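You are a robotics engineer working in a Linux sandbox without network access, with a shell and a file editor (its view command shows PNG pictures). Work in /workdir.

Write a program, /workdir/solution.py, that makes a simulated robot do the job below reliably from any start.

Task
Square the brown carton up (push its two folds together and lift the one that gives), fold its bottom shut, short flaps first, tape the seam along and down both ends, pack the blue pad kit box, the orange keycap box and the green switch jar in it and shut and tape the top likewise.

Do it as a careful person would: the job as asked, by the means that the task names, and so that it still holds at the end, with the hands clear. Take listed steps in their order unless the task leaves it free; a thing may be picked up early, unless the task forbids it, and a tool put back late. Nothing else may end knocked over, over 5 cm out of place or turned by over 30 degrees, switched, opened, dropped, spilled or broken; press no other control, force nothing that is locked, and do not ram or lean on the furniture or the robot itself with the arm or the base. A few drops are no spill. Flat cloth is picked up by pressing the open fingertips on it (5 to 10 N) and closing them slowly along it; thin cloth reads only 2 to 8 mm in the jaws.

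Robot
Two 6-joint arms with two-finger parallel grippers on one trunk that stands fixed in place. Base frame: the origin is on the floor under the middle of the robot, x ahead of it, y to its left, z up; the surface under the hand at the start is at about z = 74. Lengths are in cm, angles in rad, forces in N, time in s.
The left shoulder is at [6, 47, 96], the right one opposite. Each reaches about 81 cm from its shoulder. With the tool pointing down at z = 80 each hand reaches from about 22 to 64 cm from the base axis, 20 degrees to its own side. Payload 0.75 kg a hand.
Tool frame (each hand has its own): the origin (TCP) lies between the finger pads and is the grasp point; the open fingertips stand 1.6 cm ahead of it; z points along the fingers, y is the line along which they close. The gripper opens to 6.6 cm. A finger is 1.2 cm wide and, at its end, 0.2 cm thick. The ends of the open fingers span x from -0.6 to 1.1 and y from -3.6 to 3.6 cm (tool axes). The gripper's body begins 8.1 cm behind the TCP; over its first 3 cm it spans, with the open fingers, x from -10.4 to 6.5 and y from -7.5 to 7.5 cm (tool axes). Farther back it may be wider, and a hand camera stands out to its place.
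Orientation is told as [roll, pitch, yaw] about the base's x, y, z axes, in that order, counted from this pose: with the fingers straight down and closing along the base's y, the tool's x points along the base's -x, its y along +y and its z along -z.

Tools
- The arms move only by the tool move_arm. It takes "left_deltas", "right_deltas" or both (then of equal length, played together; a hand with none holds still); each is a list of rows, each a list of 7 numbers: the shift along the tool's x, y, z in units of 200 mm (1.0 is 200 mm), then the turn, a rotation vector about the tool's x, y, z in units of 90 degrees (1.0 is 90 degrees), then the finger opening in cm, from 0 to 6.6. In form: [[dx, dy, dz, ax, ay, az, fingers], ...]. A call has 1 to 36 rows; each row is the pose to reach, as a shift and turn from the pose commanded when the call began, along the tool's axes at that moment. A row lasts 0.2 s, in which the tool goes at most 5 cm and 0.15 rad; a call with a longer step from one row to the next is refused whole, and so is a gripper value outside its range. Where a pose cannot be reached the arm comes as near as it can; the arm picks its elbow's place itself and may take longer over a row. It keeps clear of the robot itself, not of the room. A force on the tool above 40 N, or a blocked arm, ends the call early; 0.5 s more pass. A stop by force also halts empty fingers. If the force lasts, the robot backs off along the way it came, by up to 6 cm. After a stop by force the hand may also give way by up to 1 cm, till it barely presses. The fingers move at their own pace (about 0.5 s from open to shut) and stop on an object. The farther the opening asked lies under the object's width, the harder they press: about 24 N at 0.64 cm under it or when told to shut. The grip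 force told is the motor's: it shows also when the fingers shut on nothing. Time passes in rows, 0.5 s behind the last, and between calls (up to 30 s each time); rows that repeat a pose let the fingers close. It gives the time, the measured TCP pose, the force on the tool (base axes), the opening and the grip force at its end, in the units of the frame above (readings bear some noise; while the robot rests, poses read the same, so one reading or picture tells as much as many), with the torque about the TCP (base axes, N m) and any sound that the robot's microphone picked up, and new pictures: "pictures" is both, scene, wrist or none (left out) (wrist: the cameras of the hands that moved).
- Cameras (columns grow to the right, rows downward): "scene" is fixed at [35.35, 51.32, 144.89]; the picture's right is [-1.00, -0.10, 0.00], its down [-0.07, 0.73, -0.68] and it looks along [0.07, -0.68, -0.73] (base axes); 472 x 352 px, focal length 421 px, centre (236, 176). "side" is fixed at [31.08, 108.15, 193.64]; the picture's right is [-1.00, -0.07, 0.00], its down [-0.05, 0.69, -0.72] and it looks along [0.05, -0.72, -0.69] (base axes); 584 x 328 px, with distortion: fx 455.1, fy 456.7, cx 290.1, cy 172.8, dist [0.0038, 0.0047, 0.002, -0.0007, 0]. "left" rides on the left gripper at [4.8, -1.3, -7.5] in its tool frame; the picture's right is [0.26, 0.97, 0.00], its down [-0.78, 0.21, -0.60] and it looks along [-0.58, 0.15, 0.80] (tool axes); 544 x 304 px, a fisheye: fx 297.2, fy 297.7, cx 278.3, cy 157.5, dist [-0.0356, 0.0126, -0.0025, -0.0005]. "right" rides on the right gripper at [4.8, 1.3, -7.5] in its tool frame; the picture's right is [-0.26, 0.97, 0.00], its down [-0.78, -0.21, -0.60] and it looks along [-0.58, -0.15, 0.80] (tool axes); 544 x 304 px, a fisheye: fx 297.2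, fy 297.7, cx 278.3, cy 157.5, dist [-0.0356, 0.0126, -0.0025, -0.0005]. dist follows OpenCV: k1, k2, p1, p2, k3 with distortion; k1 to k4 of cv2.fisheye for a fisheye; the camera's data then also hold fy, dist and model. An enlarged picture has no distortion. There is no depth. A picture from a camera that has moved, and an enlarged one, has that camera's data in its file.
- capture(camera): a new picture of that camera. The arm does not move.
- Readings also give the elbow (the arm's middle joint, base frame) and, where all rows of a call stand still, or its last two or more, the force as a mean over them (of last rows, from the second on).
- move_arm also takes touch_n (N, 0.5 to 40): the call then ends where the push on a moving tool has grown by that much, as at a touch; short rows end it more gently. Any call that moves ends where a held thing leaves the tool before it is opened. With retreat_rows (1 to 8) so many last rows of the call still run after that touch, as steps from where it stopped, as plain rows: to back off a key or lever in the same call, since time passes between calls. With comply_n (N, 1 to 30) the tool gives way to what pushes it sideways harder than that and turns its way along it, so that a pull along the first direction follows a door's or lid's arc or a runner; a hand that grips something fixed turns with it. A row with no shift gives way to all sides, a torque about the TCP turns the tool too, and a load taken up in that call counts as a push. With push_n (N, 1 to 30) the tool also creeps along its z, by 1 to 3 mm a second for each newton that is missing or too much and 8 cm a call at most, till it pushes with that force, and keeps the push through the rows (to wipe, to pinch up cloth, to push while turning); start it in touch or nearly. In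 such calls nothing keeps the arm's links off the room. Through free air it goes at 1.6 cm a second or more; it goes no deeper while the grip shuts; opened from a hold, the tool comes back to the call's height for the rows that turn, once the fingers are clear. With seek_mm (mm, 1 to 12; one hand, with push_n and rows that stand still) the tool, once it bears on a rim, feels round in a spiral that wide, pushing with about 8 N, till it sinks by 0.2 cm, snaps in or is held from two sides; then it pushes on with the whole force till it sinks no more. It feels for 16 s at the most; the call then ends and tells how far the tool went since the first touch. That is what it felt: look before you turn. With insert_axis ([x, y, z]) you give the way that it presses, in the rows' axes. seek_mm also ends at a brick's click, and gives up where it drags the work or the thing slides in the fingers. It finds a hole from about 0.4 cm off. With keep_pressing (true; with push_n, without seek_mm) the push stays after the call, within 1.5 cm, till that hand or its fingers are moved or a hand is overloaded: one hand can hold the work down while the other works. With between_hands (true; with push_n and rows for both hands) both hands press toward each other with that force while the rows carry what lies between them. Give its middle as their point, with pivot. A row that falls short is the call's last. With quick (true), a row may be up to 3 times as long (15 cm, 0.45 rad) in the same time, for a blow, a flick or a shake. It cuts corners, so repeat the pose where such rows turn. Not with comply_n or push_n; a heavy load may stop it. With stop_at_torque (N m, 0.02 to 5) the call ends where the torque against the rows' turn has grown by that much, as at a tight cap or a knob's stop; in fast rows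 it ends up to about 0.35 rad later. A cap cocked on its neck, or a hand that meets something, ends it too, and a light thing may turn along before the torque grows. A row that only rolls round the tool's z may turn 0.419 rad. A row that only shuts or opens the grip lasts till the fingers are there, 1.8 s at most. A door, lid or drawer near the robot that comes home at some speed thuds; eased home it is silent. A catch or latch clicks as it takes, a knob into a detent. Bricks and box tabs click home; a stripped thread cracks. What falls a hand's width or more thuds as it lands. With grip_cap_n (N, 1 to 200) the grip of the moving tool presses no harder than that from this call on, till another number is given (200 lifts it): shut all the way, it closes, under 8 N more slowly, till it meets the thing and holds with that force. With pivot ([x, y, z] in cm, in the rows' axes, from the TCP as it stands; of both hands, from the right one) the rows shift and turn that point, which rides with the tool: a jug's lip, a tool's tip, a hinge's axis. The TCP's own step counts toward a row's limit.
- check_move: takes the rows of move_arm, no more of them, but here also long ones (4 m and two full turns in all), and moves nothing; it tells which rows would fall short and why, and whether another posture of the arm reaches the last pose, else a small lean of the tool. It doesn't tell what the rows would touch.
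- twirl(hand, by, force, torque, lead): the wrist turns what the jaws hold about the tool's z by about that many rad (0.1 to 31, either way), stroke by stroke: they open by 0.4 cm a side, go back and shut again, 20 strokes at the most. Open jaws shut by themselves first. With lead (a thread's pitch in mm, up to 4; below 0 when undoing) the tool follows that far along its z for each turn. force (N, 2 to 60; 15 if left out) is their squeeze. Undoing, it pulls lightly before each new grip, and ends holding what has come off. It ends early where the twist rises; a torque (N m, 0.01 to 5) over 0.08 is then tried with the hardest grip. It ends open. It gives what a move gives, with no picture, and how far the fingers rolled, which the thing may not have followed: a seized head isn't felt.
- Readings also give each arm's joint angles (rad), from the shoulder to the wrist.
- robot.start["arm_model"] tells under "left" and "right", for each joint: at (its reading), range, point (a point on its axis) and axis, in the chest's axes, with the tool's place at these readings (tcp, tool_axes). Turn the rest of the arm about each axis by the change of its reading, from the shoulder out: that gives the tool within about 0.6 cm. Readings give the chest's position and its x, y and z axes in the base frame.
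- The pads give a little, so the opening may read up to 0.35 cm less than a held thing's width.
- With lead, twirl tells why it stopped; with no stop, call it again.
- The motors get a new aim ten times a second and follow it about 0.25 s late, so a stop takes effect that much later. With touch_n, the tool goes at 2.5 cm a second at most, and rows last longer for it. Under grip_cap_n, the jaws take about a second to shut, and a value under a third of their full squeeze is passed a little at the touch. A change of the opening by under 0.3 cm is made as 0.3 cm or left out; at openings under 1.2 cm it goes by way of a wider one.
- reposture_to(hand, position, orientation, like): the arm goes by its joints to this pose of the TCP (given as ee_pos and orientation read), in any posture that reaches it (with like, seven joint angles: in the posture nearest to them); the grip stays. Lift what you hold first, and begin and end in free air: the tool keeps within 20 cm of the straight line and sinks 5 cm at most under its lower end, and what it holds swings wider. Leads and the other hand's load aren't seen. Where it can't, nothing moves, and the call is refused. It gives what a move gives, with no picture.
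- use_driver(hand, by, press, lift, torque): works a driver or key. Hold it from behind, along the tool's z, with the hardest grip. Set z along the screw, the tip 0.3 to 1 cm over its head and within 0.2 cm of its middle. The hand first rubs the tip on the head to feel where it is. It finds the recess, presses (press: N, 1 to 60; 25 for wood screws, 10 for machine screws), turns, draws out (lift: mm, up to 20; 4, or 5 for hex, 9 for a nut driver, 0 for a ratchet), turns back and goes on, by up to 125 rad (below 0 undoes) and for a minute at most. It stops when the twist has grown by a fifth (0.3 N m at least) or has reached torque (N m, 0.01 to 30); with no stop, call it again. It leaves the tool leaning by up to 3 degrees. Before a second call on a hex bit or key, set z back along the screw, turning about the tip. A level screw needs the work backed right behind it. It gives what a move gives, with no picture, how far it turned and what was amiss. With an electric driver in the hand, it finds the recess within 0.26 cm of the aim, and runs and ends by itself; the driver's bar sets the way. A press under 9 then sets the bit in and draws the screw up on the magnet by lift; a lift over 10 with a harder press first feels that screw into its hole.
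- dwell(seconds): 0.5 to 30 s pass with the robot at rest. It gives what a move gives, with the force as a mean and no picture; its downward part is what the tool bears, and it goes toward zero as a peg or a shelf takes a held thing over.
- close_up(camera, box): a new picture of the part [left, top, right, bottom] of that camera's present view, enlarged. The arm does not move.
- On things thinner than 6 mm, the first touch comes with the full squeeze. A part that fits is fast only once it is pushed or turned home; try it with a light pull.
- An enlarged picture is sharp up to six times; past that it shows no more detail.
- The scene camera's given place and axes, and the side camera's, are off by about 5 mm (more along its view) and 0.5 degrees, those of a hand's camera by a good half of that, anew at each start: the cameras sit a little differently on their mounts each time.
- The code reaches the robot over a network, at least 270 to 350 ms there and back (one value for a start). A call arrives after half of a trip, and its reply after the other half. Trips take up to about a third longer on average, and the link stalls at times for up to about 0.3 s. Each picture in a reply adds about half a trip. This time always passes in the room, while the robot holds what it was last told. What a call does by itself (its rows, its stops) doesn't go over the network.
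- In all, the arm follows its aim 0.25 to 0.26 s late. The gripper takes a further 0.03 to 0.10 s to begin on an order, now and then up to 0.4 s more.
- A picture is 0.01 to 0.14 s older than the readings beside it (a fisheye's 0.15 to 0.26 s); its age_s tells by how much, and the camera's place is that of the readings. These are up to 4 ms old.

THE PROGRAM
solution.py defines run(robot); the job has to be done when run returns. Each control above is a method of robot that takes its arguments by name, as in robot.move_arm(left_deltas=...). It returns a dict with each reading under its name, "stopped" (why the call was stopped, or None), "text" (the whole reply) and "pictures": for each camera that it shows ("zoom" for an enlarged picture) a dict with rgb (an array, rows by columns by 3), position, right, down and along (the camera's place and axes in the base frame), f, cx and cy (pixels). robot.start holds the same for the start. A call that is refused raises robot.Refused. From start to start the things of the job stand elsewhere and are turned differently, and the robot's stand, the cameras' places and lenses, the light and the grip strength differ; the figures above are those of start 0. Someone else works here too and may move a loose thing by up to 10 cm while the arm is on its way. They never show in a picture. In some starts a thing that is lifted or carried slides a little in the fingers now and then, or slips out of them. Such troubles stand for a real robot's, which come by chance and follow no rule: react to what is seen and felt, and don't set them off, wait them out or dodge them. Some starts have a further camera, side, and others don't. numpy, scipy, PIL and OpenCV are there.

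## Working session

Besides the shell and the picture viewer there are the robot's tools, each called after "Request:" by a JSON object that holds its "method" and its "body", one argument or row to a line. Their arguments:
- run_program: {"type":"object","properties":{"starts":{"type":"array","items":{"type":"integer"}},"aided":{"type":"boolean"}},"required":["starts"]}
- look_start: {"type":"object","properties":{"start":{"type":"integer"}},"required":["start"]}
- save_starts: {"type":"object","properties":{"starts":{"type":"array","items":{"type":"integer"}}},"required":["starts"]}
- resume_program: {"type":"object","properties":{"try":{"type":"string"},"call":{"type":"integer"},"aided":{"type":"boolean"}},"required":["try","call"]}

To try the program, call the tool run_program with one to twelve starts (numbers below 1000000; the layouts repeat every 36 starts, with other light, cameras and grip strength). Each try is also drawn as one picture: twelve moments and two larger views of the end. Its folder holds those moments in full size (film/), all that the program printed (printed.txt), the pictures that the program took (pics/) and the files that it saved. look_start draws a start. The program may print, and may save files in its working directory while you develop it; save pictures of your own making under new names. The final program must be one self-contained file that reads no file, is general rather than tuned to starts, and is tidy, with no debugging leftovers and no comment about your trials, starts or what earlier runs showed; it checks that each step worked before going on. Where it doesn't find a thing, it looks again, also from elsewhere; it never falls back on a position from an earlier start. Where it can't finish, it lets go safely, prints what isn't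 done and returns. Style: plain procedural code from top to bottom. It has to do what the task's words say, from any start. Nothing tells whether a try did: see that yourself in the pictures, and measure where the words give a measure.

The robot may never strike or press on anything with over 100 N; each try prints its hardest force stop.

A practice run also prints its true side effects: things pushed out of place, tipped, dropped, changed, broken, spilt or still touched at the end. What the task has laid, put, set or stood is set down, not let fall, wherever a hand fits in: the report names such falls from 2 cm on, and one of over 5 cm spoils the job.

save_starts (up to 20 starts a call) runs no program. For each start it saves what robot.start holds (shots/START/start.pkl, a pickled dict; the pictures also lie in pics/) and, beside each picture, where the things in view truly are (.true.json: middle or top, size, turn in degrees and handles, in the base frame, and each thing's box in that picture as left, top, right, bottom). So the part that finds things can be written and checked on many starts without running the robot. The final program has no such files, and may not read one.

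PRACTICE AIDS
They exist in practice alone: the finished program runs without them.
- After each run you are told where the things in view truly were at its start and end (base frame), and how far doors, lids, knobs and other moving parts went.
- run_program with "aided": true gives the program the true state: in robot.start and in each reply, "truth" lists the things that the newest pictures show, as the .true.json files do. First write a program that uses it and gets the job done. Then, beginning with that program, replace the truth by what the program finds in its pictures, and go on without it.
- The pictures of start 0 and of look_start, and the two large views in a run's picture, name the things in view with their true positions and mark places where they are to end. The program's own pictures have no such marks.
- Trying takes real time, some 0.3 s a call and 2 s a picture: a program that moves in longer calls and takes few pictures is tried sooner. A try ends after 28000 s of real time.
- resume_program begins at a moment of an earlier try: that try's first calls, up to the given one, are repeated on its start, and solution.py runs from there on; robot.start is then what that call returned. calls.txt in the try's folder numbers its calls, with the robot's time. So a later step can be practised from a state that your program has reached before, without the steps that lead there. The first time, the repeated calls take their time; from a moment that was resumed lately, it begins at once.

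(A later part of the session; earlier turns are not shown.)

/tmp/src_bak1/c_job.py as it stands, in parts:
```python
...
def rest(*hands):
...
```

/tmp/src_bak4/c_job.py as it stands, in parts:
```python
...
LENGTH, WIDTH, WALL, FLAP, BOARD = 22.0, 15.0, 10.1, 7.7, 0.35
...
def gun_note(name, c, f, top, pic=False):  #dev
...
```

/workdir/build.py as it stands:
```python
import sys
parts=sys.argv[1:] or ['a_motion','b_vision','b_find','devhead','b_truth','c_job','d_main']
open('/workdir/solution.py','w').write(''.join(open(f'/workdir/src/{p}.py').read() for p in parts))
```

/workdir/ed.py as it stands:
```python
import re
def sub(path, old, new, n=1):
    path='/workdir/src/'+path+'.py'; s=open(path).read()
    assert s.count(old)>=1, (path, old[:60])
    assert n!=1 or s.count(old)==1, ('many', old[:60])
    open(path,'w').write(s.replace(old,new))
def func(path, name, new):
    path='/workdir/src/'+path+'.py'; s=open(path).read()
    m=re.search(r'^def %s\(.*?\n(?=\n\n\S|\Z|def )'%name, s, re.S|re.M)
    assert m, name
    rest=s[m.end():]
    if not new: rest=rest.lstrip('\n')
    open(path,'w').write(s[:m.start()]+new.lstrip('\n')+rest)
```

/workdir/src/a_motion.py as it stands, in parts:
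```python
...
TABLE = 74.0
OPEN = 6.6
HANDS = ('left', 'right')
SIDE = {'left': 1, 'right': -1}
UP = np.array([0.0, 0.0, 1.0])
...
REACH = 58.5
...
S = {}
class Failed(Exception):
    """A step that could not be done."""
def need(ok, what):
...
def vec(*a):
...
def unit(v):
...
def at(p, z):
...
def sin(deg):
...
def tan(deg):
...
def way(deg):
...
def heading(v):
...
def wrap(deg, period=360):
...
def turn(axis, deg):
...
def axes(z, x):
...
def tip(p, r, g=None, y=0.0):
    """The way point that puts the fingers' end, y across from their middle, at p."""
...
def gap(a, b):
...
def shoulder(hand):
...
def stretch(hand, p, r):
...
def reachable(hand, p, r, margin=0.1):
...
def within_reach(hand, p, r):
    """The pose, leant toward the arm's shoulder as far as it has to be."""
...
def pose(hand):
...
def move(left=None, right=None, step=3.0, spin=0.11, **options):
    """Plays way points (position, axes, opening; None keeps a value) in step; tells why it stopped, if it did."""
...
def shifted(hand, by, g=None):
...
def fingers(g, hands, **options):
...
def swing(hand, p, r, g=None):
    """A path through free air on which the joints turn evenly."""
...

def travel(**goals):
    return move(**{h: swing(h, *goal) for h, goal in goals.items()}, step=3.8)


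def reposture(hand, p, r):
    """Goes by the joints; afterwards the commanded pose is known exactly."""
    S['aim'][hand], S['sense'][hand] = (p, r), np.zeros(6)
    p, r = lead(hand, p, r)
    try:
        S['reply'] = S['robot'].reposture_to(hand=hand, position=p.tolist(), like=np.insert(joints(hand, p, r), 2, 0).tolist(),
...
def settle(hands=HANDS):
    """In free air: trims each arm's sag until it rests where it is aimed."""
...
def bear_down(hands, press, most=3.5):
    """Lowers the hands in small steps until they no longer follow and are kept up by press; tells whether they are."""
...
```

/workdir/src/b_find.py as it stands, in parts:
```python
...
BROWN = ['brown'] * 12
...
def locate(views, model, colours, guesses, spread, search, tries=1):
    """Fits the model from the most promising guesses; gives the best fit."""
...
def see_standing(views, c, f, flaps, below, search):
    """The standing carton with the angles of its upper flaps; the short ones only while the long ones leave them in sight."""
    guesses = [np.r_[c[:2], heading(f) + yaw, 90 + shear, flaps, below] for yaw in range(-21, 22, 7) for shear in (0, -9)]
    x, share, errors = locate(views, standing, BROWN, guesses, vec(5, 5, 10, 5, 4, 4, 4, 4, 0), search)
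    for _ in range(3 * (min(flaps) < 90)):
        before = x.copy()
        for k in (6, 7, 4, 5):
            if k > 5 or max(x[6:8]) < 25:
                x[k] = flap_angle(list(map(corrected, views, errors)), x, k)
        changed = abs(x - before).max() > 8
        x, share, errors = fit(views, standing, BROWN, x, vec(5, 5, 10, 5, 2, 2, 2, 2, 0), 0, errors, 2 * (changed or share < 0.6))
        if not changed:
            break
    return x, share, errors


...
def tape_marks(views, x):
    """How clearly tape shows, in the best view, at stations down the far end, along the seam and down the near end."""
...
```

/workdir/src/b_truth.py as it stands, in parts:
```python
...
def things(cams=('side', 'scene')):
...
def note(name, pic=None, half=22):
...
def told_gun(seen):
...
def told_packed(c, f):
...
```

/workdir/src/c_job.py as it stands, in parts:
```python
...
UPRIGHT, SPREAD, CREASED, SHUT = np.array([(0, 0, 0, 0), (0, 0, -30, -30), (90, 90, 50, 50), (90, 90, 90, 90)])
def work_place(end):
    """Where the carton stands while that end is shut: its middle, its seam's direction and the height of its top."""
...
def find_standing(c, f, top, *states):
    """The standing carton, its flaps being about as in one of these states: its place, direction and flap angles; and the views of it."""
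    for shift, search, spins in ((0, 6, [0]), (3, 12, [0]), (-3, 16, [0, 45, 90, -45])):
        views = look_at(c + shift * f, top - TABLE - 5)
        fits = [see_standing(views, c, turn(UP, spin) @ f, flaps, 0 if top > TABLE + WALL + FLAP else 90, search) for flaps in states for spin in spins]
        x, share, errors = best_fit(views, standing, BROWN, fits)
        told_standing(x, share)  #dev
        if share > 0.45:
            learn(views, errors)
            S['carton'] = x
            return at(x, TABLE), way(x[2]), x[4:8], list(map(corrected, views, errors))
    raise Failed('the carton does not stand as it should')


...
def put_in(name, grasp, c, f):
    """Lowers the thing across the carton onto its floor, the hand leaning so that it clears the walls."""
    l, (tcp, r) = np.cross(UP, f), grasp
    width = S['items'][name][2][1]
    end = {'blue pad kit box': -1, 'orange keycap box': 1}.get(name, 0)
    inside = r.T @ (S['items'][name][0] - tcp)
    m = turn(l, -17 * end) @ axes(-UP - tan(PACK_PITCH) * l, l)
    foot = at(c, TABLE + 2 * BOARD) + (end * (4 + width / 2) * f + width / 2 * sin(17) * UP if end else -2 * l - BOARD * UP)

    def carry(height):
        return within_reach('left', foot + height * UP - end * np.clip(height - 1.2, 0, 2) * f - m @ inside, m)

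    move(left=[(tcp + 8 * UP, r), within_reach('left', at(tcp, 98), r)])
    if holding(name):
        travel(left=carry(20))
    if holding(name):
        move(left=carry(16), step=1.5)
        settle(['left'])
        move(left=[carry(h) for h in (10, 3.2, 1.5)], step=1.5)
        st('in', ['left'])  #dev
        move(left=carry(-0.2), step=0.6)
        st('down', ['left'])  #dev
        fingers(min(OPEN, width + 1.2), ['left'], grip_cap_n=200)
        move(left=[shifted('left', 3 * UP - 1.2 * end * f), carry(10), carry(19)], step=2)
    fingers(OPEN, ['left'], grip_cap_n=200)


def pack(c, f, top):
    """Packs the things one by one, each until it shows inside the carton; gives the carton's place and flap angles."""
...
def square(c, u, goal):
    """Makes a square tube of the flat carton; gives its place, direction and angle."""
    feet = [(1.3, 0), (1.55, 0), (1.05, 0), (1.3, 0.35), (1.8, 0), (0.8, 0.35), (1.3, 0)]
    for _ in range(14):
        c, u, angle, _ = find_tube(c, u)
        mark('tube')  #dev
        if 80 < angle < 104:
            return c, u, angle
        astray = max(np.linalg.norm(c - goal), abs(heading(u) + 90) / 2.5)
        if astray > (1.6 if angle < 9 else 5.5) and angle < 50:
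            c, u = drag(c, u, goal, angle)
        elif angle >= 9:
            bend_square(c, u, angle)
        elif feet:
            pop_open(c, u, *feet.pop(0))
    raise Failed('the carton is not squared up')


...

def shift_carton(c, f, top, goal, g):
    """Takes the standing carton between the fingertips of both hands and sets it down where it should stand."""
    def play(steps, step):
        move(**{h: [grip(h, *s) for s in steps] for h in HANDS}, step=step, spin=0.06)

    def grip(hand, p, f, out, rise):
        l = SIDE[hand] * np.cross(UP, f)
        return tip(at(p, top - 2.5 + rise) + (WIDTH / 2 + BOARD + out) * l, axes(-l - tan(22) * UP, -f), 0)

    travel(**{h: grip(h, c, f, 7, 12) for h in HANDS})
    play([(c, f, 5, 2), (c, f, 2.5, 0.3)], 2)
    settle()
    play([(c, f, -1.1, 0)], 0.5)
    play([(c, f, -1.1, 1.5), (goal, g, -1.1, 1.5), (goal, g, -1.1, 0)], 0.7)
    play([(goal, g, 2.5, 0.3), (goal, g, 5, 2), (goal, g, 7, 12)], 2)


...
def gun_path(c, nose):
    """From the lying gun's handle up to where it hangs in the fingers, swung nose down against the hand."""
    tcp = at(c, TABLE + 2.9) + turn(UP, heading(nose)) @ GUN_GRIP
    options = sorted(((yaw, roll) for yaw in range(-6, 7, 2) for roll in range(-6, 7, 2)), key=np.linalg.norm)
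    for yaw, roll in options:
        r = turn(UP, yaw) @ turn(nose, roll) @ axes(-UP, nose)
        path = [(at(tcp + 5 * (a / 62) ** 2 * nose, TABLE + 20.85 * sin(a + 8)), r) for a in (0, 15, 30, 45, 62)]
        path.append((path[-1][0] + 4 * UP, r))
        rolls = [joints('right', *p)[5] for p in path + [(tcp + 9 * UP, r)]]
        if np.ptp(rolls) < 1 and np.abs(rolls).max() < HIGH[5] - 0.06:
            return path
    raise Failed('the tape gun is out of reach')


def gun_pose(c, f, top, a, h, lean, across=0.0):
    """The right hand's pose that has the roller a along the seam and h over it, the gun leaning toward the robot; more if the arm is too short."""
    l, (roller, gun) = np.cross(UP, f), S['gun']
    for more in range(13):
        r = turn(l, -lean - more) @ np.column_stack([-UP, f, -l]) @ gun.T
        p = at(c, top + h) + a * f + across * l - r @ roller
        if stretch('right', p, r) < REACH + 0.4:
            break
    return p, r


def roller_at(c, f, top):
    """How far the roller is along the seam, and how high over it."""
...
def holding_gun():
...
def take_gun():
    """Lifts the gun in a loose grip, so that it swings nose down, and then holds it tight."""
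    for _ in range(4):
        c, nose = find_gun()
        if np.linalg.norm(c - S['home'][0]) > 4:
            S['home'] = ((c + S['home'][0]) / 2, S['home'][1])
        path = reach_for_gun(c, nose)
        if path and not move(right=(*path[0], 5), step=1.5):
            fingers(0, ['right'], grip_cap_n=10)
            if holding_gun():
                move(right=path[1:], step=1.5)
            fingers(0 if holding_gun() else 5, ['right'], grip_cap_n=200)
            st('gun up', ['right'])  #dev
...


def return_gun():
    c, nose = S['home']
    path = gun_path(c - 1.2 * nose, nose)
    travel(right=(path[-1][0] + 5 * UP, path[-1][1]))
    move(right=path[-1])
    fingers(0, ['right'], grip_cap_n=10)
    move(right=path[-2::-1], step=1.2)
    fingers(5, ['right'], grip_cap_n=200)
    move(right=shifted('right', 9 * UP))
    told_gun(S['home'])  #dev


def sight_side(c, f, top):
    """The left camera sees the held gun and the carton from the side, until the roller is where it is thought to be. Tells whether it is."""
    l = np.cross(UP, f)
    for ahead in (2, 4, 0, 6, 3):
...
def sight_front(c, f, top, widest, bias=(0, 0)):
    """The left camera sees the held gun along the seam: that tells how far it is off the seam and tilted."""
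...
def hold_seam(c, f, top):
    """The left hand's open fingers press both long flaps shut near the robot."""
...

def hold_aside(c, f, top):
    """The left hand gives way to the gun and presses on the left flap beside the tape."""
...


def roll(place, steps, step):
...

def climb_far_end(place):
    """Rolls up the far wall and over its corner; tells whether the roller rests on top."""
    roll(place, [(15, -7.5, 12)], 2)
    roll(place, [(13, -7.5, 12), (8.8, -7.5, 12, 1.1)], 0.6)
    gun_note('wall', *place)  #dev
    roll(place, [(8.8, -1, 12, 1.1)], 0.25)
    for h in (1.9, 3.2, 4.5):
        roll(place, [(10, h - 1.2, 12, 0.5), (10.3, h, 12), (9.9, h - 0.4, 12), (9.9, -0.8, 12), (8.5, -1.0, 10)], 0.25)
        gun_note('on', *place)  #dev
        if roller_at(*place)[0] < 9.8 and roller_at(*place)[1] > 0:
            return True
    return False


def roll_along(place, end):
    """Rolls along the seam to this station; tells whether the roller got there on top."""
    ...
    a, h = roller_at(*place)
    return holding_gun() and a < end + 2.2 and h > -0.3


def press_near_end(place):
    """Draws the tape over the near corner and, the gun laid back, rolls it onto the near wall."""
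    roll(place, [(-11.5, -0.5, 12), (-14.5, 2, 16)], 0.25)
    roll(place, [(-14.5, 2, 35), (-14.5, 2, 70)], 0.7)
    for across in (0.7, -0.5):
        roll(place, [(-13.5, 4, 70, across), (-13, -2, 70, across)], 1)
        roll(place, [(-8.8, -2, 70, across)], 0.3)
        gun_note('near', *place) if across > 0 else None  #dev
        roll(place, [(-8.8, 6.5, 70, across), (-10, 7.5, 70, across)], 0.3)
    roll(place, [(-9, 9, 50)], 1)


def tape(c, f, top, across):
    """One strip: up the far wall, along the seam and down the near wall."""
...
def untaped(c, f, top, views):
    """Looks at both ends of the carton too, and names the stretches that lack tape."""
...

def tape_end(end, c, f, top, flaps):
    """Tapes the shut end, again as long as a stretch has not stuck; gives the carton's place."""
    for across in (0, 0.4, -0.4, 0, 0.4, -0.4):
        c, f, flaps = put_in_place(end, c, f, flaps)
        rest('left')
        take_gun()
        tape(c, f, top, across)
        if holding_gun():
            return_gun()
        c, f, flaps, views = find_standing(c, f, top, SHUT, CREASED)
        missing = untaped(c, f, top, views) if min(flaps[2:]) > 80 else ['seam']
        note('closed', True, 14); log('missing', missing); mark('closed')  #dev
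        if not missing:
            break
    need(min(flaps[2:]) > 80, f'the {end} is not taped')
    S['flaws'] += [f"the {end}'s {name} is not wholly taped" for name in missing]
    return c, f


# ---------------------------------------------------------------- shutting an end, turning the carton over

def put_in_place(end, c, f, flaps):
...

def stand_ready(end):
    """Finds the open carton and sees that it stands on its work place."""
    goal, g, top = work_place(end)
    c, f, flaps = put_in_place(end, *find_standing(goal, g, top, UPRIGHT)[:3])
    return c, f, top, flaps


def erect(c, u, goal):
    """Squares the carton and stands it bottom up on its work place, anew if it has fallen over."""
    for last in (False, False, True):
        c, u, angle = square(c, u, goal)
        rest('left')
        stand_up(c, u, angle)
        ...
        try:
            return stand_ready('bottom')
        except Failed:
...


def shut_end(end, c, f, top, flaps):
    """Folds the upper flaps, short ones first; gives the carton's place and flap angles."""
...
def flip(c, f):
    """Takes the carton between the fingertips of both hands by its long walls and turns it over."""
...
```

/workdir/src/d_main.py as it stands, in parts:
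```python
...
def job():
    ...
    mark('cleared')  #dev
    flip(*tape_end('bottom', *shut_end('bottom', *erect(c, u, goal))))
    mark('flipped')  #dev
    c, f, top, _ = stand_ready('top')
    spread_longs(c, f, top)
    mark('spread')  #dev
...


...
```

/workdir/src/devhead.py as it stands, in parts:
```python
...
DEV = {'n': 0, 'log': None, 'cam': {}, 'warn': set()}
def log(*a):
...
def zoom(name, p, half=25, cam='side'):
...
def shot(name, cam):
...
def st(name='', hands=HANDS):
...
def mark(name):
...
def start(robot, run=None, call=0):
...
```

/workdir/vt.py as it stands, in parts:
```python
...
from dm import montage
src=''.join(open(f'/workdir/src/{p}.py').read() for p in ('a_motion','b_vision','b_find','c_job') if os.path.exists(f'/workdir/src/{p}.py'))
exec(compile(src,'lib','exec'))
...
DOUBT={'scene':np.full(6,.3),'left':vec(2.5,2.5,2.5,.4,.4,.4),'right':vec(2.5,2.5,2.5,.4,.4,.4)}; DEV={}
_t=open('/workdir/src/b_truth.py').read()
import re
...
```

```bash
cd /workdir; cp -r src /tmp/src_bak6; cat runs/069_start120/printed.txt | head; cat > e1.py <<'E'
from ed import *
func('c_job','drag','''
def drag(c, u, goal, yaw, spots, top, above, press):
    """Presses the fingertips on these spots of the carton and slides it to goal, turning it by yaw."""
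    def touch(hand, t, z):
        return finger_on(hand, at(c + t * (goal - c) + turn(UP, heading(u) + t * yaw) @ spots[hand], z), c + turn(UP, heading(u)) @ spots[hand] + (top - TABLE) * UP)

    travel(**{h: touch(h, 0, top + above) for h in spots})
    settle(spots)
    move(**{h: touch(h, 0, top + 1.6) for h in spots}, step=0.8)
    bear_down(spots, press)
    st('press', spots)  #dev
    z = {h: (S['aim'][h][0] + S['aim'][h][1] @ vec(0.4, 0, 1.6))[2] for h in spots}
    move(**{h: [touch(h, t, z[h]) for t in (0.25, 0.5, 0.75, 1)] for h in spots}, step=1)
    st('dragged', spots)  #dev
    move(**{h: shifted(h, np.clip(at(S['aim'][h][0] - pose(h)[0], 0), -1, 1)) for h in spots}, step=0.5)
    move(**{h: [(*pose(h), 0), (pose(h)[0] + 8 * UP, pose(h)[1], 0)] for h in spots})


def drag_flat(c, u, goal, angle):
    """Slides the flat carton until it lies square before the robot at goal; or, out of the left hand's reach, half way there."""
    spots, yaw = {'left': vec(-7, -8, 0), 'right': vec(20, -5, 0)}, wrap(-90 - heading(u))
    spot = c + turn(UP, heading(u)) @ spots['left']
    if not reachable('left', *finger_on('left', spot, spot)[:2], 0.03):
        spots, yaw, goal = {'right': vec(7.5, 0, 0) - 3 * turn(UP, -heading(u)) @ unit(c - goal)}, 0, c + 8 * unit(goal - c)
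    drag(c, u, goal, yaw, spots, TABLE + 2 * BOARD, 6.3 + WIDTH * sin(angle), 0.35)
    return goal, turn(UP, yaw) @ u
''')
sub('c_job','def drag(c, u, goal, yaw','''def finger_on(hand, p, spot):
    """The pose that has the shut fingers' end at p, leaning as far as it takes to reach spot."""
    out = at(spot - shoulder(hand), 0)
    lean = np.clip(3 * (np.linalg.norm(out) - 50) + 0.75 * (spot[2] - TABLE), 0, 24)
    return tip(p, axes(tan(lean) * unit(out) - UP, SIDE[hand] * np.cross(out, UP)), 0)


def drag(c, u, goal, yaw''')
sub('c_job','c, u = drag(c, u, goal, angle)','c, u = drag_flat(c, u, goal, angle)')
func('c_job','shift_carton','''
def shift_carton(c, f, top, goal, g):
    """Takes the open carton by its right long flap and wall and sets it down where it should stand."""
    def grip(p, f, rise):
        return at(p, top + FLAP - BOARD - 7.5 + rise) - (WIDTH + BOARD) / 2 * np.cross(UP, f), axes(-UP, -f)

    travel(right=(*within_reach('right', *grip(c, f, 12)), OPEN))
    settle(['right'])
    move(right=[within_reach('right', *grip(c, f, 8)), grip(c, f, 0)], step=1.5)
    fingers(0, ['right'])
    move(right=[grip(c, f, 1.2), grip(goal, g, 1.2), grip(goal, g, -0.2)], step=1)
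    fingers(4, ['right'])
    move(right=within_reach('right', *grip(goal, g, 13)))
''')
func('c_job','gun_pose','''
def gun_pose(c, f, top, a, h, lean, across=0.0):
    """The right hand's pose that has the roller a along the seam and h over it, the gun leaning toward the robot as nearly so as the arm reaches."""
    l, (roller, gun) = np.cross(UP, f), S['gun']
    turns = [turn(l, -lean - more) @ np.column_stack([-UP, f, -l]) @ gun.T for more in sorted(range(-12, 13), key=abs)]
    poses = [(at(c, top + h) + a * f + across * l - r @ roller, r) for r in turns]
    return min(poses, key=lambda p: max(stretch('right', *p), REACH + 0.4))
''')
sub('c_job','''        path.append((path[-1][0] + 4 * UP, r))
''','''        path.append((path[-1][0] + UP, r))
''')
sub('c_job','''            if holding_gun():
                gun = axes(''','''            if holding_gun():
                move(right=within_reach('right', *shifted('right', 6 * UP)[:2]))
                gun = axes(''')
func('c_job','return_gun','''
def return_gun():
    """Sets the gun's nose on the table and lowers its handle, which turns in the fingers."""
    c, nose = S['home']
    path = gun_path(c - 1.2 * nose, nose)
    above = within_reach('right', path[-1][0] + 7 * UP, path[-1][1])
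    if travel(right=above):
        reposture('right', *above)
    need(gap(pose('right'), above)[0] < 3, 'the tape gun is not put back')
    move(right=path[-1])
    move(right=path[-2::-1], step=1.2)
    fingers(5, ['right'])
    move(right=shifted('right', 9 * UP))
    told_gun(S['home'])  #dev
''')
func('a_motion','travel','''
def travel(**goals):
    """Goes through free air, and goes on where only the arm's reach has held it back."""
    for _ in range(3):
        stopped = move(**{h: swing(h, *goal) for h, goal in goals.items()}, step=3.8)
        if stopped != 'out of reach' or all(gap(pose(h), goal)[0] < 2 for h, goal in goals.items()):
            break
    return stopped
''')
func('c_job','hold_aside','''
def hold_beside(c, f, top, way_there, a, across, press):
    """The left hand, leaning in from the left, goes this way and presses its shut fingers on the flaps."""
    l = np.cross(UP, f)
    r, spot = axes(tan(10) * f - l - UP, -f), at(c, top) + a * f + across * l
    move(left=[shifted('left', 3.5 * UP)] + [tip(spot + p @ np.array([f, l, UP]), r, 0) for p in (*way_there, vec(0, 0, 1), vec(0, 0.4, -press))], step=1.5)
''')
func('c_job','climb_far_end','''
def climb_far_end(place):
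    """Rolls up the far wall and over its corner; tells whether the roller rests on top."""
    roll(place, [(15, -6.5, 7)], 2)
    roll(place, [(13, -6.5, 7), (9, -6.5, 7, 1.1)], 0.6)
    gun_note('wall', *place)  #dev
    roll(place, [(9, -1, 9, 1.1)], 0.25)
    for h in (1.9, 3.2, 4.5):
        roll(place, [(10, h - 1.2, 12, 0.5), (10.3, h, 12), (9.9, h - 0.4, 12), (9.9, -0.8, 12), (8.5, -1.0, 10)], 0.25)
        gun_note('on', *place); log('     est', roller_at(*place))  #dev
        if roller_at(*place)[0] < 11.5 and roller_at(*place)[1] > 0:
            return True
    return False
''')
sub('c_job','a < end + 2.2 and','a < end + 3.5 and')
func('c_job','press_near_end','''
def press_near_end(place):
    """Draws the tape over the near corner and, the gun laid back, rolls it onto the near wall in three strokes side by side."""
    roll(place, [(-11.5, -0.5, 12), (-14.5, 2, 16)], 0.25)
    roll(place, [(-14.5, 2, 35), (-14.5, 2, 70)], 0.7)
    hold_beside(*place, [vec(0, 0, 3)], 2, 0, 1.6)
    for across in (-0.6, 0.6, -1.8):
        roll(place, [(-14, 3, 70, across), (-14, -4.5, 70, across)], 1)
        roll(place, [(-9.6, -4.5, 70, across)], 0.4)
        gun_note('near', *place)  #dev
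        roll(place, [(-9.6, 4, 70, across), (-10, 6.5, 70, across)], 0.3)
    roll(place, [(-9, 9, 50)], 1)
''')
func('c_job','tape','''
def lay_strip(place, line):
    """With the flaps held shut: up the far wall, along the seam and down the near wall."""
    if climb_far_end(line):
        sight_front(*place, 4, (0.3, -2))
        if roll_along(line, 2.5):
            hold_beside(*place, [vec(-8, 2, 4), vec(0, 1, 3)], 2, 6, 1.1)
            if roll_along(line, -10):
                press_near_end(line)


def tape(c, f, top, across):
    """Brings the gun in from the right, sights it, lays one strip and takes it away again."""
    l = np.cross(UP, f)
    place = (c, f, top)
    p, r = gun_pose(*place, 15.5, 2.5, 18)
    outside = (at(p - 26 * l - 3 * f, 106), r)
    travel(right=outside)
    move(right=[(p - 14 * l, r), (p, r)])
    if holding_gun() and sight_side(*place):
        hold_seam(*place)
        for widest in (6, 3):
            settle(['right'])
            sight_front(*place, widest)
            roll(place, [(15, 1.5, 18)], 1)
        gun_note('hover', c, f, top); mark('hover')  #dev
        lay_strip(place, (c + across * l, f, top))
        move(left=[shifted('left', -4 * S['aim']['left'][1][:, 2]), shifted('left', 5 * l + 8 * UP)], step=1)
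        mark('taped')  #dev
    a, h = roller_at(*place)
    rise = 3 * f if a > 11.5 else max(6.5 - h, 0) * UP
    move(right=[shifted('right', rise), shifted('right', rise - 12 * l)], step=2)
    travel(right=outside)
''')
func('c_job','tape_end','''
def tape_end(end, c, f, top, flaps):
    """Tapes the shut end, again as long as a stretch has not stuck; gives the carton's place."""
    missing, states = ['seam'], [flaps]
    for across in (0, 0.4, -0.4, 0, 0.4, -0.4):
        c, f = slide_in_place(end, c, f, states)
        rest('left')
        take_gun()
        tape(c, f, top, across)
        if holding_gun():
            return_gun()
        states = [SHUT, CREASED] if 'seam' in missing else [SHUT]
        c, f, flaps, views = find_standing(c, f, top, *states)
        missing = untaped(c, f, top, views) if min(flaps[2:]) > 80 else ['seam']
        note('closed', True, 14); log('missing', missing); mark('closed')  #dev
        if not missing:
            break
    need(min(flaps[2:]) > 80, f'the {end} is not taped')
    S['flaws'] += [f"the {end}'s {name} is not wholly taped" for name in missing]
    return c, f
''')
func('c_job','put_in_place','''
def astray(end, c, f):
    """By how many degrees the standing carton has to be turned, if it is not on its work place; else None."""
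    goal, g, _ = work_place(end)
    yaw = wrap(heading(g) - heading(f))
    log('placed?', (c - goal)[:2], round(-yaw))  #dev
    return np.clip(yaw, -40, 40) if np.linalg.norm(c - goal) > 2 or abs(yaw) > 6 else None


def slide_in_place(end, c, f, states):
    """Slides the carton, its upper flaps folded, onto its work place; gives where it then stands."""
    goal, _, top = work_place(end)
    for _ in range(3):
        yaw = astray(end, c, f)
        if yaw is not None:
            drag(c, f, goal, yaw, {h: SIDE[h] * vec(-7.5, 5, 0) for h in HANDS}, top, 9, 0.6)
            c, f, *_ = find_standing(goal, turn(UP, yaw) @ f, top, *states)
    return c, f
''')
func('c_job','stand_ready','''
def stand_ready(end):
    """Finds the open carton and sees that it stands on its work place."""
    goal, g, top = work_place(end)
    c, f, flaps, _ = find_standing(goal, g, top, UPRIGHT)
    for _ in range(3):
        yaw = astray(end, c, f)
        if yaw is not None:
            shift_carton(c, f, top, goal, turn(UP, yaw) @ f)
            c, f, flaps, _ = find_standing(goal, turn(UP, yaw) @ f, top, UPRIGHT)
    return c, f, top, flaps
''')
sub('c_job','''            S['carton'] = x
''','''            x[2] = wrap(x[2] + 15, 180) - 15
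            S['carton'] = x
''')
sub('b_find','''    x, share, errors = locate(views, standing, BROWN, guesses, vec(5, 5, 10, 5, 4, 4, 4, 4, 0), search)
    for _ in range(3 * (min(flaps) < 90)):''','''    loose = min(flaps) < 90
    x, share, errors = locate(views, standing, BROWN, guesses, np.r_[5, 5, 10, 5, [4 * loose] * 4, 0], search)
    for _ in range(3 * loose):''')
E
python3 e1.py; grep -n "x\[2\] = wrap" -B8 -A4 src/c_job.py
```

```text
Not done: the bottom's near end is not wholly taped; the tape gun is not found, and the steps after that are not done
45-    """The standing carton, its flaps being about as in one of these states: its place, direction and flap angles; and the views of it."""
46-    for shift, search, spins in ((0, 6, [0]), (3, 12, [0]), (-3, 16, [0, 45, 90, -45])):
47-        views = look_at(c + shift * f, top - TABLE - 5)
48-        fits = [see_standing(views, c, turn(UP, spin) @ f, flaps, 0 if top > TABLE + WALL + FLAP else 90, search) for flaps in states for spin in spins]
49-        x, share, errors = best_fit(views, standing, BROWN, fits)
50-        told_standing(x, share)  #dev
51-        if share > 0.45:
52-            learn(views, errors)
53:            x[2] = wrap(x[2] + 15, 180) - 15
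54-            S['carton'] = x
55-            return at(x, TABLE), way(x[2]), x[4:8], list(map(corrected, views, errors))
56-    raise Failed('the carton does not stand as it should')
57-
```

```bash
cd /workdir; cat > e2.py <<'E'
from ed import *
sub('c_job','''            x[2] = wrap(x[2] + 15, 180) - 15
''','')
func('c_job','stand_ready','''
def stand_ready(end, c, f, flaps):
    """Sees that the open carton stands on its work place."""
    goal, _, top = work_place(end)
    for _ in range(3):
        yaw = astray(end, c, f)
        if yaw is None:
            break
        shift_carton(c, f, top, goal, turn(UP, yaw) @ f)
        c, f, flaps, _ = find_standing(goal, turn(UP, yaw) @ f, top, UPRIGHT)
    return c, f, top, flaps
''')
func('c_job','slide_in_place','''
def slide_in_place(end, c, f, states):
    """Slides the carton, its upper flaps folded, onto its work place; gives where it then stands."""
    goal, _, top = work_place(end)
    for _ in range(3):
        yaw = astray(end, c, f)
        if yaw is None:
            break
        drag(c, f, goal, yaw, {h: SIDE[h] * vec(-7.5, 5, 0) for h in HANDS}, top, 9, 0.6)
        c, f, *_ = find_standing(goal, turn(UP, yaw) @ f, top, *states)
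    return c, f
''')
sub('c_job',"return stand_ready('bottom')","return stand_ready('bottom', *find_standing(*work_place('bottom'), UPRIGHT)[:3])")
open('/workdir/src/c_job.py','a').write('''

def turn_over(c, f):
    """Turns the carton until its taped end no longer shows; gives its place and flap angles."""
    for _ in range(3):
        flip(*slide_in_place('bottom', c, f, [SHUT]))
        c, f, flaps, views = find_standing(*work_place('top'), UPRIGHT)
        log('   still taped?', np.median(tape_marks(views[:2], np.r_[S['carton'][:4], SHUT, 0])[1]))  #dev
        if np.median(tape_marks(views[:2], np.r_[S['carton'][:4], SHUT, 0])[1]) < 0.25:
            return c, f, flaps
        c, f, *_ = find_standing(c, f, work_place('bottom')[2], SHUT)
    raise Failed('the carton is not turned over')
''')
sub('d_main','''    flip(*tape_end('bottom', *shut_end('bottom', *erect(c, u, goal))))
    mark('flipped')  #dev
    c, f, top, _ = stand_ready('top')
''','''    c, f = tape_end('bottom', *shut_end('bottom', *erect(c, u, goal)))
    c, f, top, _ = stand_ready('top', *turn_over(c, f))
    mark('flipped')  #dev
''')
open('/workdir/src/devhead.py','a').write('''
def resume(robot):
    """Finds the saved state that belongs to this moment; gives the robot and the mark's name."""
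    n = os.getcwd().split('start')[-1]
    for d in sorted(glob.glob(f'/workdir/runs/*_start{n}'), reverse=True):
        if d == os.getcwd() or not os.path.exists(d + '/log.txt'): continue
        for l in open(d + '/log.txt'):
            if l.startswith('== ') and abs(float(l.split('t=')[1]) - robot.start['clock']) < 3:
                w = l.split(); rb = start(robot, d.split('/')[-1], int(w[3])); log('resumed', d[-12:], l.strip()); return rb, w[1]
''')
E
python3 e2.py; cat > src/t_x.py <<'E'


def run(robot):
    robot, name = resume(robot)
    x = S['carton']; c, f = at(x, TABLE), way(x[2]); end = 'bottom' if x[8] < 45 else 'top'; top = work_place(end)[2]; l = np.cross(UP, f)
    try:
        if name == 'hover':
            place = (c, f, top); p, r = gun_pose(*place, 15.5, 2.5, 18)
            lay_strip(place, place)
            move(left=[shifted('left', -4 * S['aim']['left'][1][:, 2]), shifted('left', 5 * l + 8 * UP)], step=1)
            a, h = roller_at(*place); rise = 3 * f if a > 11.5 else max(6.5 - h, 0) * UP
            move(right=[shifted('right', rise), shifted('right', rise - 12 * l)], step=2)
            travel(right=(at(p - 26 * l - 3 * f, 106), r))
            return_gun()
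            c, f, flaps, views = find_standing(c, f, top, SHUT, CREASED)
            log('missing', untaped(c, f, top, views)); mark('closed')
            slide_in_place(end, c, f, [SHUT])
        elif name == 'longs':
            tape_end(end, c, f, top, x[4:8])
        elif name == 'closed' and end == 'top':
            slide_in_place(end, c, f, [SHUT])
        elif name == 'closed':
            stand_ready('top', *turn_over(c, f))
        elif name == 'spread':
            DEV['zoom'] = 1
            pack(c, f, top)
    except Failed as e:
        log('FAILED', e)
E
python3 - <<'E'
from ed import *
sub('c_job','''        st('in', ['left'])  #dev
''','''        st('in', ['left']); DEV.get('zoom') and (told_in(c, f), zoom('in', c + 9 * UP, 16), shot('in', 'left'))  #dev
''')
sub('c_job','''        st('down', ['left'])  #dev
        fingers(min(OPEN, width + 1.2), ['left'], grip_cap_n=200)
''','''        st('down', ['left']); DEV.get('zoom') and told_in(c, f)  #dev
        fingers(min(OPEN, width + 1.2), ['left'], grip_cap_n=200)
        DEV.get('zoom') and (told_in(c, f), zoom('open', c + 9 * UP, 16))  #dev
''')
open('/workdir/src/b_truth.py','a').write('''

@soft
def told_in(c, f):
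    DEV['T'] = things(('left', 'side', 'scene')); note('  now'); told_packed(c, f)
''')
E
python3 build.py && python3 dry.py 3 | tail -5; python3 build.py a_motion b_vision b_find devhead b_truth c_job t_x; for r in 112 113 119 120; do grep -E "^== hover" runs/069_start$r/log.txt | head -2 | paste -sd' '; done; (while true; do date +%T; top -bn1 | sed -n '1p;8,12p' | cut -c1-100; sleep 60; done > /tmp/top.log 2>&1 &)
```

```text
    ~~~~^^^^^^^^^^^^^^^^^^^^^^^^^^^^^^^^^^^^^^^^^^^^^^^^^^^^^^^^^^^^^^^^^^^^^^^^^^^
TypeError: drag() takes 4 positional arguments but 8 were given

END []
The carton is packed, shut and taped.
== hover call 460 t=723 == hover call 1085 t=1843
== hover call 523 t=881 == hover call 718 t=1225
== hover call 475 t=738 == hover call 690 t=1123
== hover call 464 t=744 == hover call 600 t=1010
```

```bash
cd /workdir; cat dry.py | cut -c1-230
```

```text
import sys,os,json,glob; sys.path.insert(0,'/workdir'); n=int(sys.argv[1]) if len(sys.argv)>1 else 6
os.makedirs(f'/tmp/dry_start{n}',exist_ok=True); os.chdir(f'/tmp/dry_start{n}')
import solution as M
from solution import *
DEV['log']=sys.stdout
T={t['name']:t for f in glob.glob(f'/workdir/shots/{n}/pics/*.true.json') for t in json.load(open(f))['things']}
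class Fake:
    class Refused(Exception): pass
    start=pickle.load(open(f'/workdir/shots/{n}/start.pkl','rb'))
    def __getattr__(s,name):
        def f(**k):
            r=dict(S['reply']); r['stopped']=None; r['text']=''; r['truth']=[]
            for h in S['aim']:
                p,R=S['aim'][h]; r[h+'_ee_pos']=list(p); r[h+'_orientation']=list(Rot.from_matrix(R@DOWN_AXES.T).as_euler('xyz')); r[h+'_opening']=max(S['grip'][h],2.2 if h=='right' and sys._getframe(3).f_code.co_name!='flap_push'
            return r
        return f
for k in ('st','zoom','shot','bear_down'): setattr(M,k,lambda *a,**k:True)
for k in 'note flap_note told_tube told_standing told_item told_gun told_packed told_held gun_note learn'.split(): setattr(M,k,lambda *a:None)
ST={}
l0=M.lead
def lead(h,p,r):
    ST.setdefault(h,[]).append(np.r_[joints(h,p,r),stretch(h,p,r)]); return l0(h,p,r)
M.lead=lead
def mark(n):
    if len(sys.argv)>2: print('--',n,*[f"| {h[0]} d{a[:,6].max():.1f} q3 {abs(a[:,3]).max():.2f} q4 {a[:,4].min():.2f}..{a[:,4].max():.2f} q5 {abs(a[:,5]).max():.2f}" for h,a in ((h,np.array(v)) for h,v in sorted(ST.items()))])
    else: print(n,end=' ')
    ST.clear()
M.mark=mark
ra=M.roller_at
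M.holding=lambda n:True
M.look=lambda *c:[{} for _ in c]
M.corrected=lambda v,e:v
M.agreement=lambda *a:0
M.onto_seam=lambda *a:{}
t=T.get('brown carton') or dict(centre=[48.6,-23.3,74],yaw=-118); flat=[at(t['centre'],74),t['yaw']]
d0=M.drag
def drag(c,u,g,a): r=d0(c,u,g,a); flat[:]=r[0],heading(r[1]); return r
M.drag=drag
TH=[2,2,2,2,2,38,90,90,90]
M.see_tube=lambda *a:(np.r_[flat[0][:2],flat[1],TH.pop(0)],.9,[0]*3)
OFF=[0,vec(2,2,0)]*4
M.see_standing=lambda v,c,f,fl,b,s:(np.r_[(c+OFF.pop() if not any(fl) or fl[2]==50 and OFF and len(OFF)%2==0 and len(OFF) in (6,2) else c+OFF.pop() if len(OFF)%2 else c)[:2],heading(f),90,fl,b],.9,[0]*3)
M.spot_item=lambda v,k:S['items'].get(k) or (at(T[k]['centre'],74),way(T[k]['yaw']),ITEMS[k])
M.see_item=lambda v,k,*a:S['items'][k]
g=T.get('red tape gun') or dict(centre=[t['centre'][0]+2,t['centre'][1]-37,0],yaw=-10)
M.spot_gun=M.see_gun=lambda *a:(at(g['centre'],74),way(g['yaw']))
B=np.zeros((200,300),np.uint8); B[2*EDGES[n]+2:150,:2*(75+33)]=1
M.bare_table=lambda v:B
IN=set(); p0=M.put_in
M.put_in=lambda k,*a:(IN.add(k),p0(k,*a))
M.shows_inside=lambda v,c,f,k:k in IN
M.see_from_side=lambda v,ro,r,f:((ro,r),.9)
M.onto_side=lambda v,c:(v,.9)
M.best_fit=lambda v,m,c,fits:fits[0]
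M.roller_at=lambda *a:(lambda x:(x[0],max(x[1],1.1)))(ra(*a))
M.see_from_front=lambda v,ro,r,f,s:((ro,r),.9)
M.fit=lambda v,m,co,x,*a:(x,.9,[0,0])
M.tape_marks=lambda *a:[np.ones(2)]*3
if __name__=='__main__': M.run(Fake())
```

```bash
cd /workdir; sed -i 's/^d0=M.drag$/d0=M.drag_flat/; s/^M.drag=drag$/M.drag_flat=drag/; s/^M.tape_marks=.*/M.tape_marks=lambda *a:[np.ones(2)*(sys._getframe(1).f_code.co_name!="turn_over")]*3/' dry.py; python3 build.py && python3 dry.py 3 | tail -12 | cut -c1-150; python3 build.py a_motion b_vision b_find devhead b_truth c_job t_x
```

```text
   still taped? 0.0
placed? [2. 2.] 0
placed? [0. 0.] 0
flipped spread packed packed packed shorts longs placed? [2. 2.] 0
placed? [0. 0.] 0
  LIMIT 424 right [5] [ 39.  -57.1 100.6] [-0.26, -0.03, 1.79, -0.07, 1.39, -3.0] 42.4
hover      est (np.float64(8.500000000000007), 1.1)
taped   LIMIT 461 right [5] [ 37.8 -56.7 101.6] [-0.25, -0.07, 1.8, -0.07, 1.42, -3.0] 42.1
   marks 0.9 100 100 | 100 | 100 100
missing []
closed END []
The carton is packed, shut and taped.
```

Request:
{"method": "resume_program", "body": {
  "try": "069_start120",
  "call": 464,
  "aided": true
}}

```text
start 120: the program ran to its end; ended at 963 s after 100 calls; force stops 0; side effects: none; picture: runs/070_start120/film.png
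truly, at the start (base frame, cm): brown carton middle [43.1, -11.8, 74.2], turned -73.0 degrees; blue pad kit box middle [31.2, 10.4, 75.9], turned -75.0 degrees; brown carton inside top [38.8, -13.1, 81.8], turned -73.0 degrees; orange keycap box middle [42.0, 14.3, 75.3], turned -89.0 degrees; green switch jar middle [55.4, 6.4, 76.2], turned -58.0 degrees; brown carton back bottom flap middle [38.9, -28.7, 75.1], turned to 0.0 degrees (shut 90.0, open 0.0); brown carton back wall middle [47.4, -26.2, 75.1], turned to 178.0 degrees (shut 90.0, open 0.0); brown carton right bottom flap middle [40.3, -32.0, 74.4], turned to -0.0 degrees (shut 90.0, open 0.0); brown carton right wall middle [48.4, -29.6, 74.4], turned to 2.0 degrees (shut 90.0, open 0.0); brown carton front bottom flap middle [34.6, -14.4, 74.2], turned to 0.0 degrees (shut 90.0, open 0.0); brown carton back top flap middle [55.9, -23.6, 75.1], turned to 0.0 degrees (shut 90.0, open 0.0); brown carton left wall middle [42.1, -8.5, 74.8], turned to 2.0 degrees (shut 90.0, open 0.0); brown carton left top flap middle [50.2, -6.0, 74.8], turned to 0.0 degrees (shut 90.0, open 0.0); brown carton left bottom flap middle [34.0, -10.9, 74.8], turned to 0.0 degrees (shut 90.0, open 0.0); green plug middle [43.4, 38.5, 74.5], turned -90.0 degrees; brown carton front top flap middle [51.6, -9.3, 74.2], turned to 0.0 degrees (shut 90.0, open 0.0)
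truly, at the end (base frame, cm): brown carton middle [38.0, 1.8, 86.6], turned 167.0 degrees; blue pad kit box middle [32.0, 25.9, 75.9], turned 43.0 degrees; brown carton inside top [36.2, -5.7, 91.1], turned 167.0 degrees; orange keycap box middle [47.2, 21.8, 75.3], turned -46.0 degrees; green switch jar middle [54.9, 27.3, 76.3], turned -30.0 degrees; brown carton right bottom flap middle [28.7, -4.1, 91.3], turned to 90.0 degrees (shut 90.0, open 0.0); brown carton back bottom flap middle [34.7, -9.3, 91.7], turned to 90.3 degrees (shut 90.0, open 0.0); brown carton front bottom flap middle [37.1, -2.0, 91.7], turned to 90.2 degrees (shut 90.0, open 0.0); brown carton right wall middle [25.0, -3.1, 86.6], turned to 87.4 degrees (shut 90.0, open 0.0); brown carton back wall middle [33.8, -13.0, 86.6], turned to 92.6 degrees (shut 90.0, open 0.0); brown carton left bottom flap middle [43.1, -7.2, 91.3], turned to 90.0 degrees (shut 90.0, open 0.0); brown carton right top flap middle [25.0, -3.1, 78.2], turned to -0.0 degrees (shut 90.0, open 0.0); brown carton back top flap middle [33.8, -13.0, 77.8], turned to 0.2 degrees (shut 90.0, open 0.0); brown carton left wall middle [46.8, -8.2, 86.6], turned to 87.4 degrees (shut 90.0, open 0.0); brown carton front top flap middle [38.0, 1.8, 77.8], turned to -1.4 degrees (shut 90.0, open 0.0)
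truly, parts that move: brown carton back bottom flap turns from 90 (shut) to 0 (open) degrees: 0 at the start, -2.6 to 90.3 on the way, 90.3 at the end; brown carton back wall turns from 90 (shut) to 0 (open) degrees: 178 at the start, 45 to 178 on the way, 92.6 at the end; brown carton right bottom flap turns from 90 (shut) to 0 (open) degrees: -0 at the start, -0 to 148.5 on the way, 90 at the end; brown carton right wall turns from 90 (shut) to 0 (open) degrees: 2 at the start, 2 to 135 on the way, 87.4 at the end; brown carton front bottom flap turns from 90 (shut) to 0 (open) degrees: 0 at the start, -4.1 to 90.3 on the way, 90.2 at the end; brown carton back top flap turns from 90 (shut) to 0 (open) degrees: 0 at the start, -5.2 to 11.7 on the way, 0.2 at the end; brown carton left wall turns from 90 (shut) to 0 (open) degrees: 2 at the start, 2 to 135 on the way, 87.4 at the end; brown carton left top flap turns from 90 (shut) to 0 (open) degrees: 0 at the start, 0 to 0 on the way, 0 at the end
```

Request:
{"method": "resume_program", "body": {
  "try": "069_start112",
  "call": 460,
  "aided": true
}}

```text
start 112: the program ran to its end; ended at 907 s after 74 calls; force stops 0; side effects: none; picture: runs/071_start112/film.png
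truly, at the start (base frame, cm): brown carton middle [48.6, -23.3, 74.2], turned -118.0 degrees; blue pad kit box middle [36.0, 4.7, 75.9], turned -84.0 degrees; brown carton inside top [44.7, -21.2, 81.8], turned -118.0 degrees; orange keycap box middle [46.4, 7.5, 75.3], turned -100.0 degrees; green switch jar middle [57.5, 4.5, 76.2], turned -88.0 degrees; brown carton back wall middle [41.5, -36.5, 75.1], turned to 178.0 degrees (shut 90.0, open 0.0); brown carton back bottom flap middle [33.7, -32.3, 75.1], turned to 0.0 degrees (shut 90.0, open 0.0); brown carton front bottom flap middle [40.8, -19.1, 74.2], turned to 0.0 degrees (shut 90.0, open 0.0); brown carton left wall middle [50.2, -20.2, 74.8], turned to 2.0 degrees (shut 90.0, open 0.0); brown carton left bottom flap middle [42.8, -16.2, 74.8], turned to 0.0 degrees (shut 90.0, open 0.0); brown carton right wall middle [39.8, -39.6, 74.4], turned to 2.0 degrees (shut 90.0, open 0.0); brown carton right bottom flap middle [32.3, -35.6, 74.4], turned to -0.0 degrees (shut 90.0, open 0.0); brown carton back top flap middle [49.3, -40.7, 75.1], turned to 0.0 degrees (shut 90.0, open 0.0); brown carton front top flap middle [56.4, -27.5, 74.2], turned to 0.0 degrees (shut 90.0, open 0.0); brown carton left top flap middle [57.7, -24.3, 74.8], turned to 0.0 degrees (shut 90.0, open 0.0); brown carton right top flap middle [47.3, -43.6, 74.4], turned to -0.0 degrees (shut 90.0, open 0.0)
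truly, at the end (base frame, cm): brown carton middle [39.9, 2.6, 86.6], turned 165.0 degrees; blue pad kit box middle [38.5, 25.4, 75.9], turned 3.0 degrees; brown carton inside top [37.8, -4.8, 91.1], turned 165.0 degrees; orange keycap box middle [52.1, 20.8, 75.3], turned -89.0 degrees; green switch jar middle [59.3, 29.1, 76.3], turned -57.0 degrees; brown carton left bottom flap middle [44.7, -6.5, 91.3], turned to 90.0 degrees (shut 90.0, open 0.0); brown carton right bottom flap middle [30.4, -2.9, 91.2], turned to 91.1 degrees (shut 90.0, open 0.0); brown carton right wall middle [26.7, -1.7, 86.6], turned to 87.5 degrees (shut 90.0, open 0.0); brown carton left wall middle [48.3, -7.7, 86.6], turned to 87.5 degrees (shut 90.0, open 0.0); brown carton back bottom flap middle [36.2, -8.3, 91.7], turned to 90.2 degrees (shut 90.0, open 0.0); brown carton front bottom flap middle [38.8, -1.1, 91.7], turned to 90.3 degrees (shut 90.0, open 0.0); brown carton back wall middle [35.2, -12.0, 86.6], turned to 92.5 degrees (shut 90.0, open 0.0); brown carton right top flap middle [26.7, -1.7, 78.2], turned to -0.0 degrees (shut 90.0, open 0.0); brown carton left top flap middle [48.2, -7.6, 78.2], turned to 1.5 degrees (shut 90.0, open 0.0); leaflet middle [65.8, -11.8, 87.3], turned -141.0 degrees; brown carton back top flap middle [35.2, -12.0, 77.8], turned to -0.1 degrees (shut 90.0, open 0.0)
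truly, parts that move: brown carton back wall turns from 90 (shut) to 0 (open) degrees: 178 at the start, 45 to 178 on the way, 92.5 at the end; brown carton back bottom flap turns from 90 (shut) to 0 (open) degrees: 0 at the start, -9.7 to 90.4 on the way, 90.2 at the end; brown carton front bottom flap turns from 90 (shut) to 0 (open) degrees: 0 at the start, -10 to 90.3 on the way, 90.3 at the end; brown carton left wall turns from 90 (shut) to 0 (open) degrees: 2 at the start, 2 to 135 on the way, 87.5 at the end; brown carton left bottom flap turns from 90 (shut) to 0 (open) degrees: 0 at the start, 0 to 149.6 on the way, 90 at the end; brown carton right wall turns from 90 (shut) to 0 (open) degrees: 2 at the start, 2 to 135 on the way, 87.5 at the end; brown carton right bottom flap turns from 90 (shut) to 0 (open) degrees: -0 at the start, -0 to 153.4 on the way, 91.1 at the end; brown carton back top flap turns from 90 (shut) to 0 (open) degrees: 0 at the start, -3.7 to 3.6 on the way, -0.1 at the end
```

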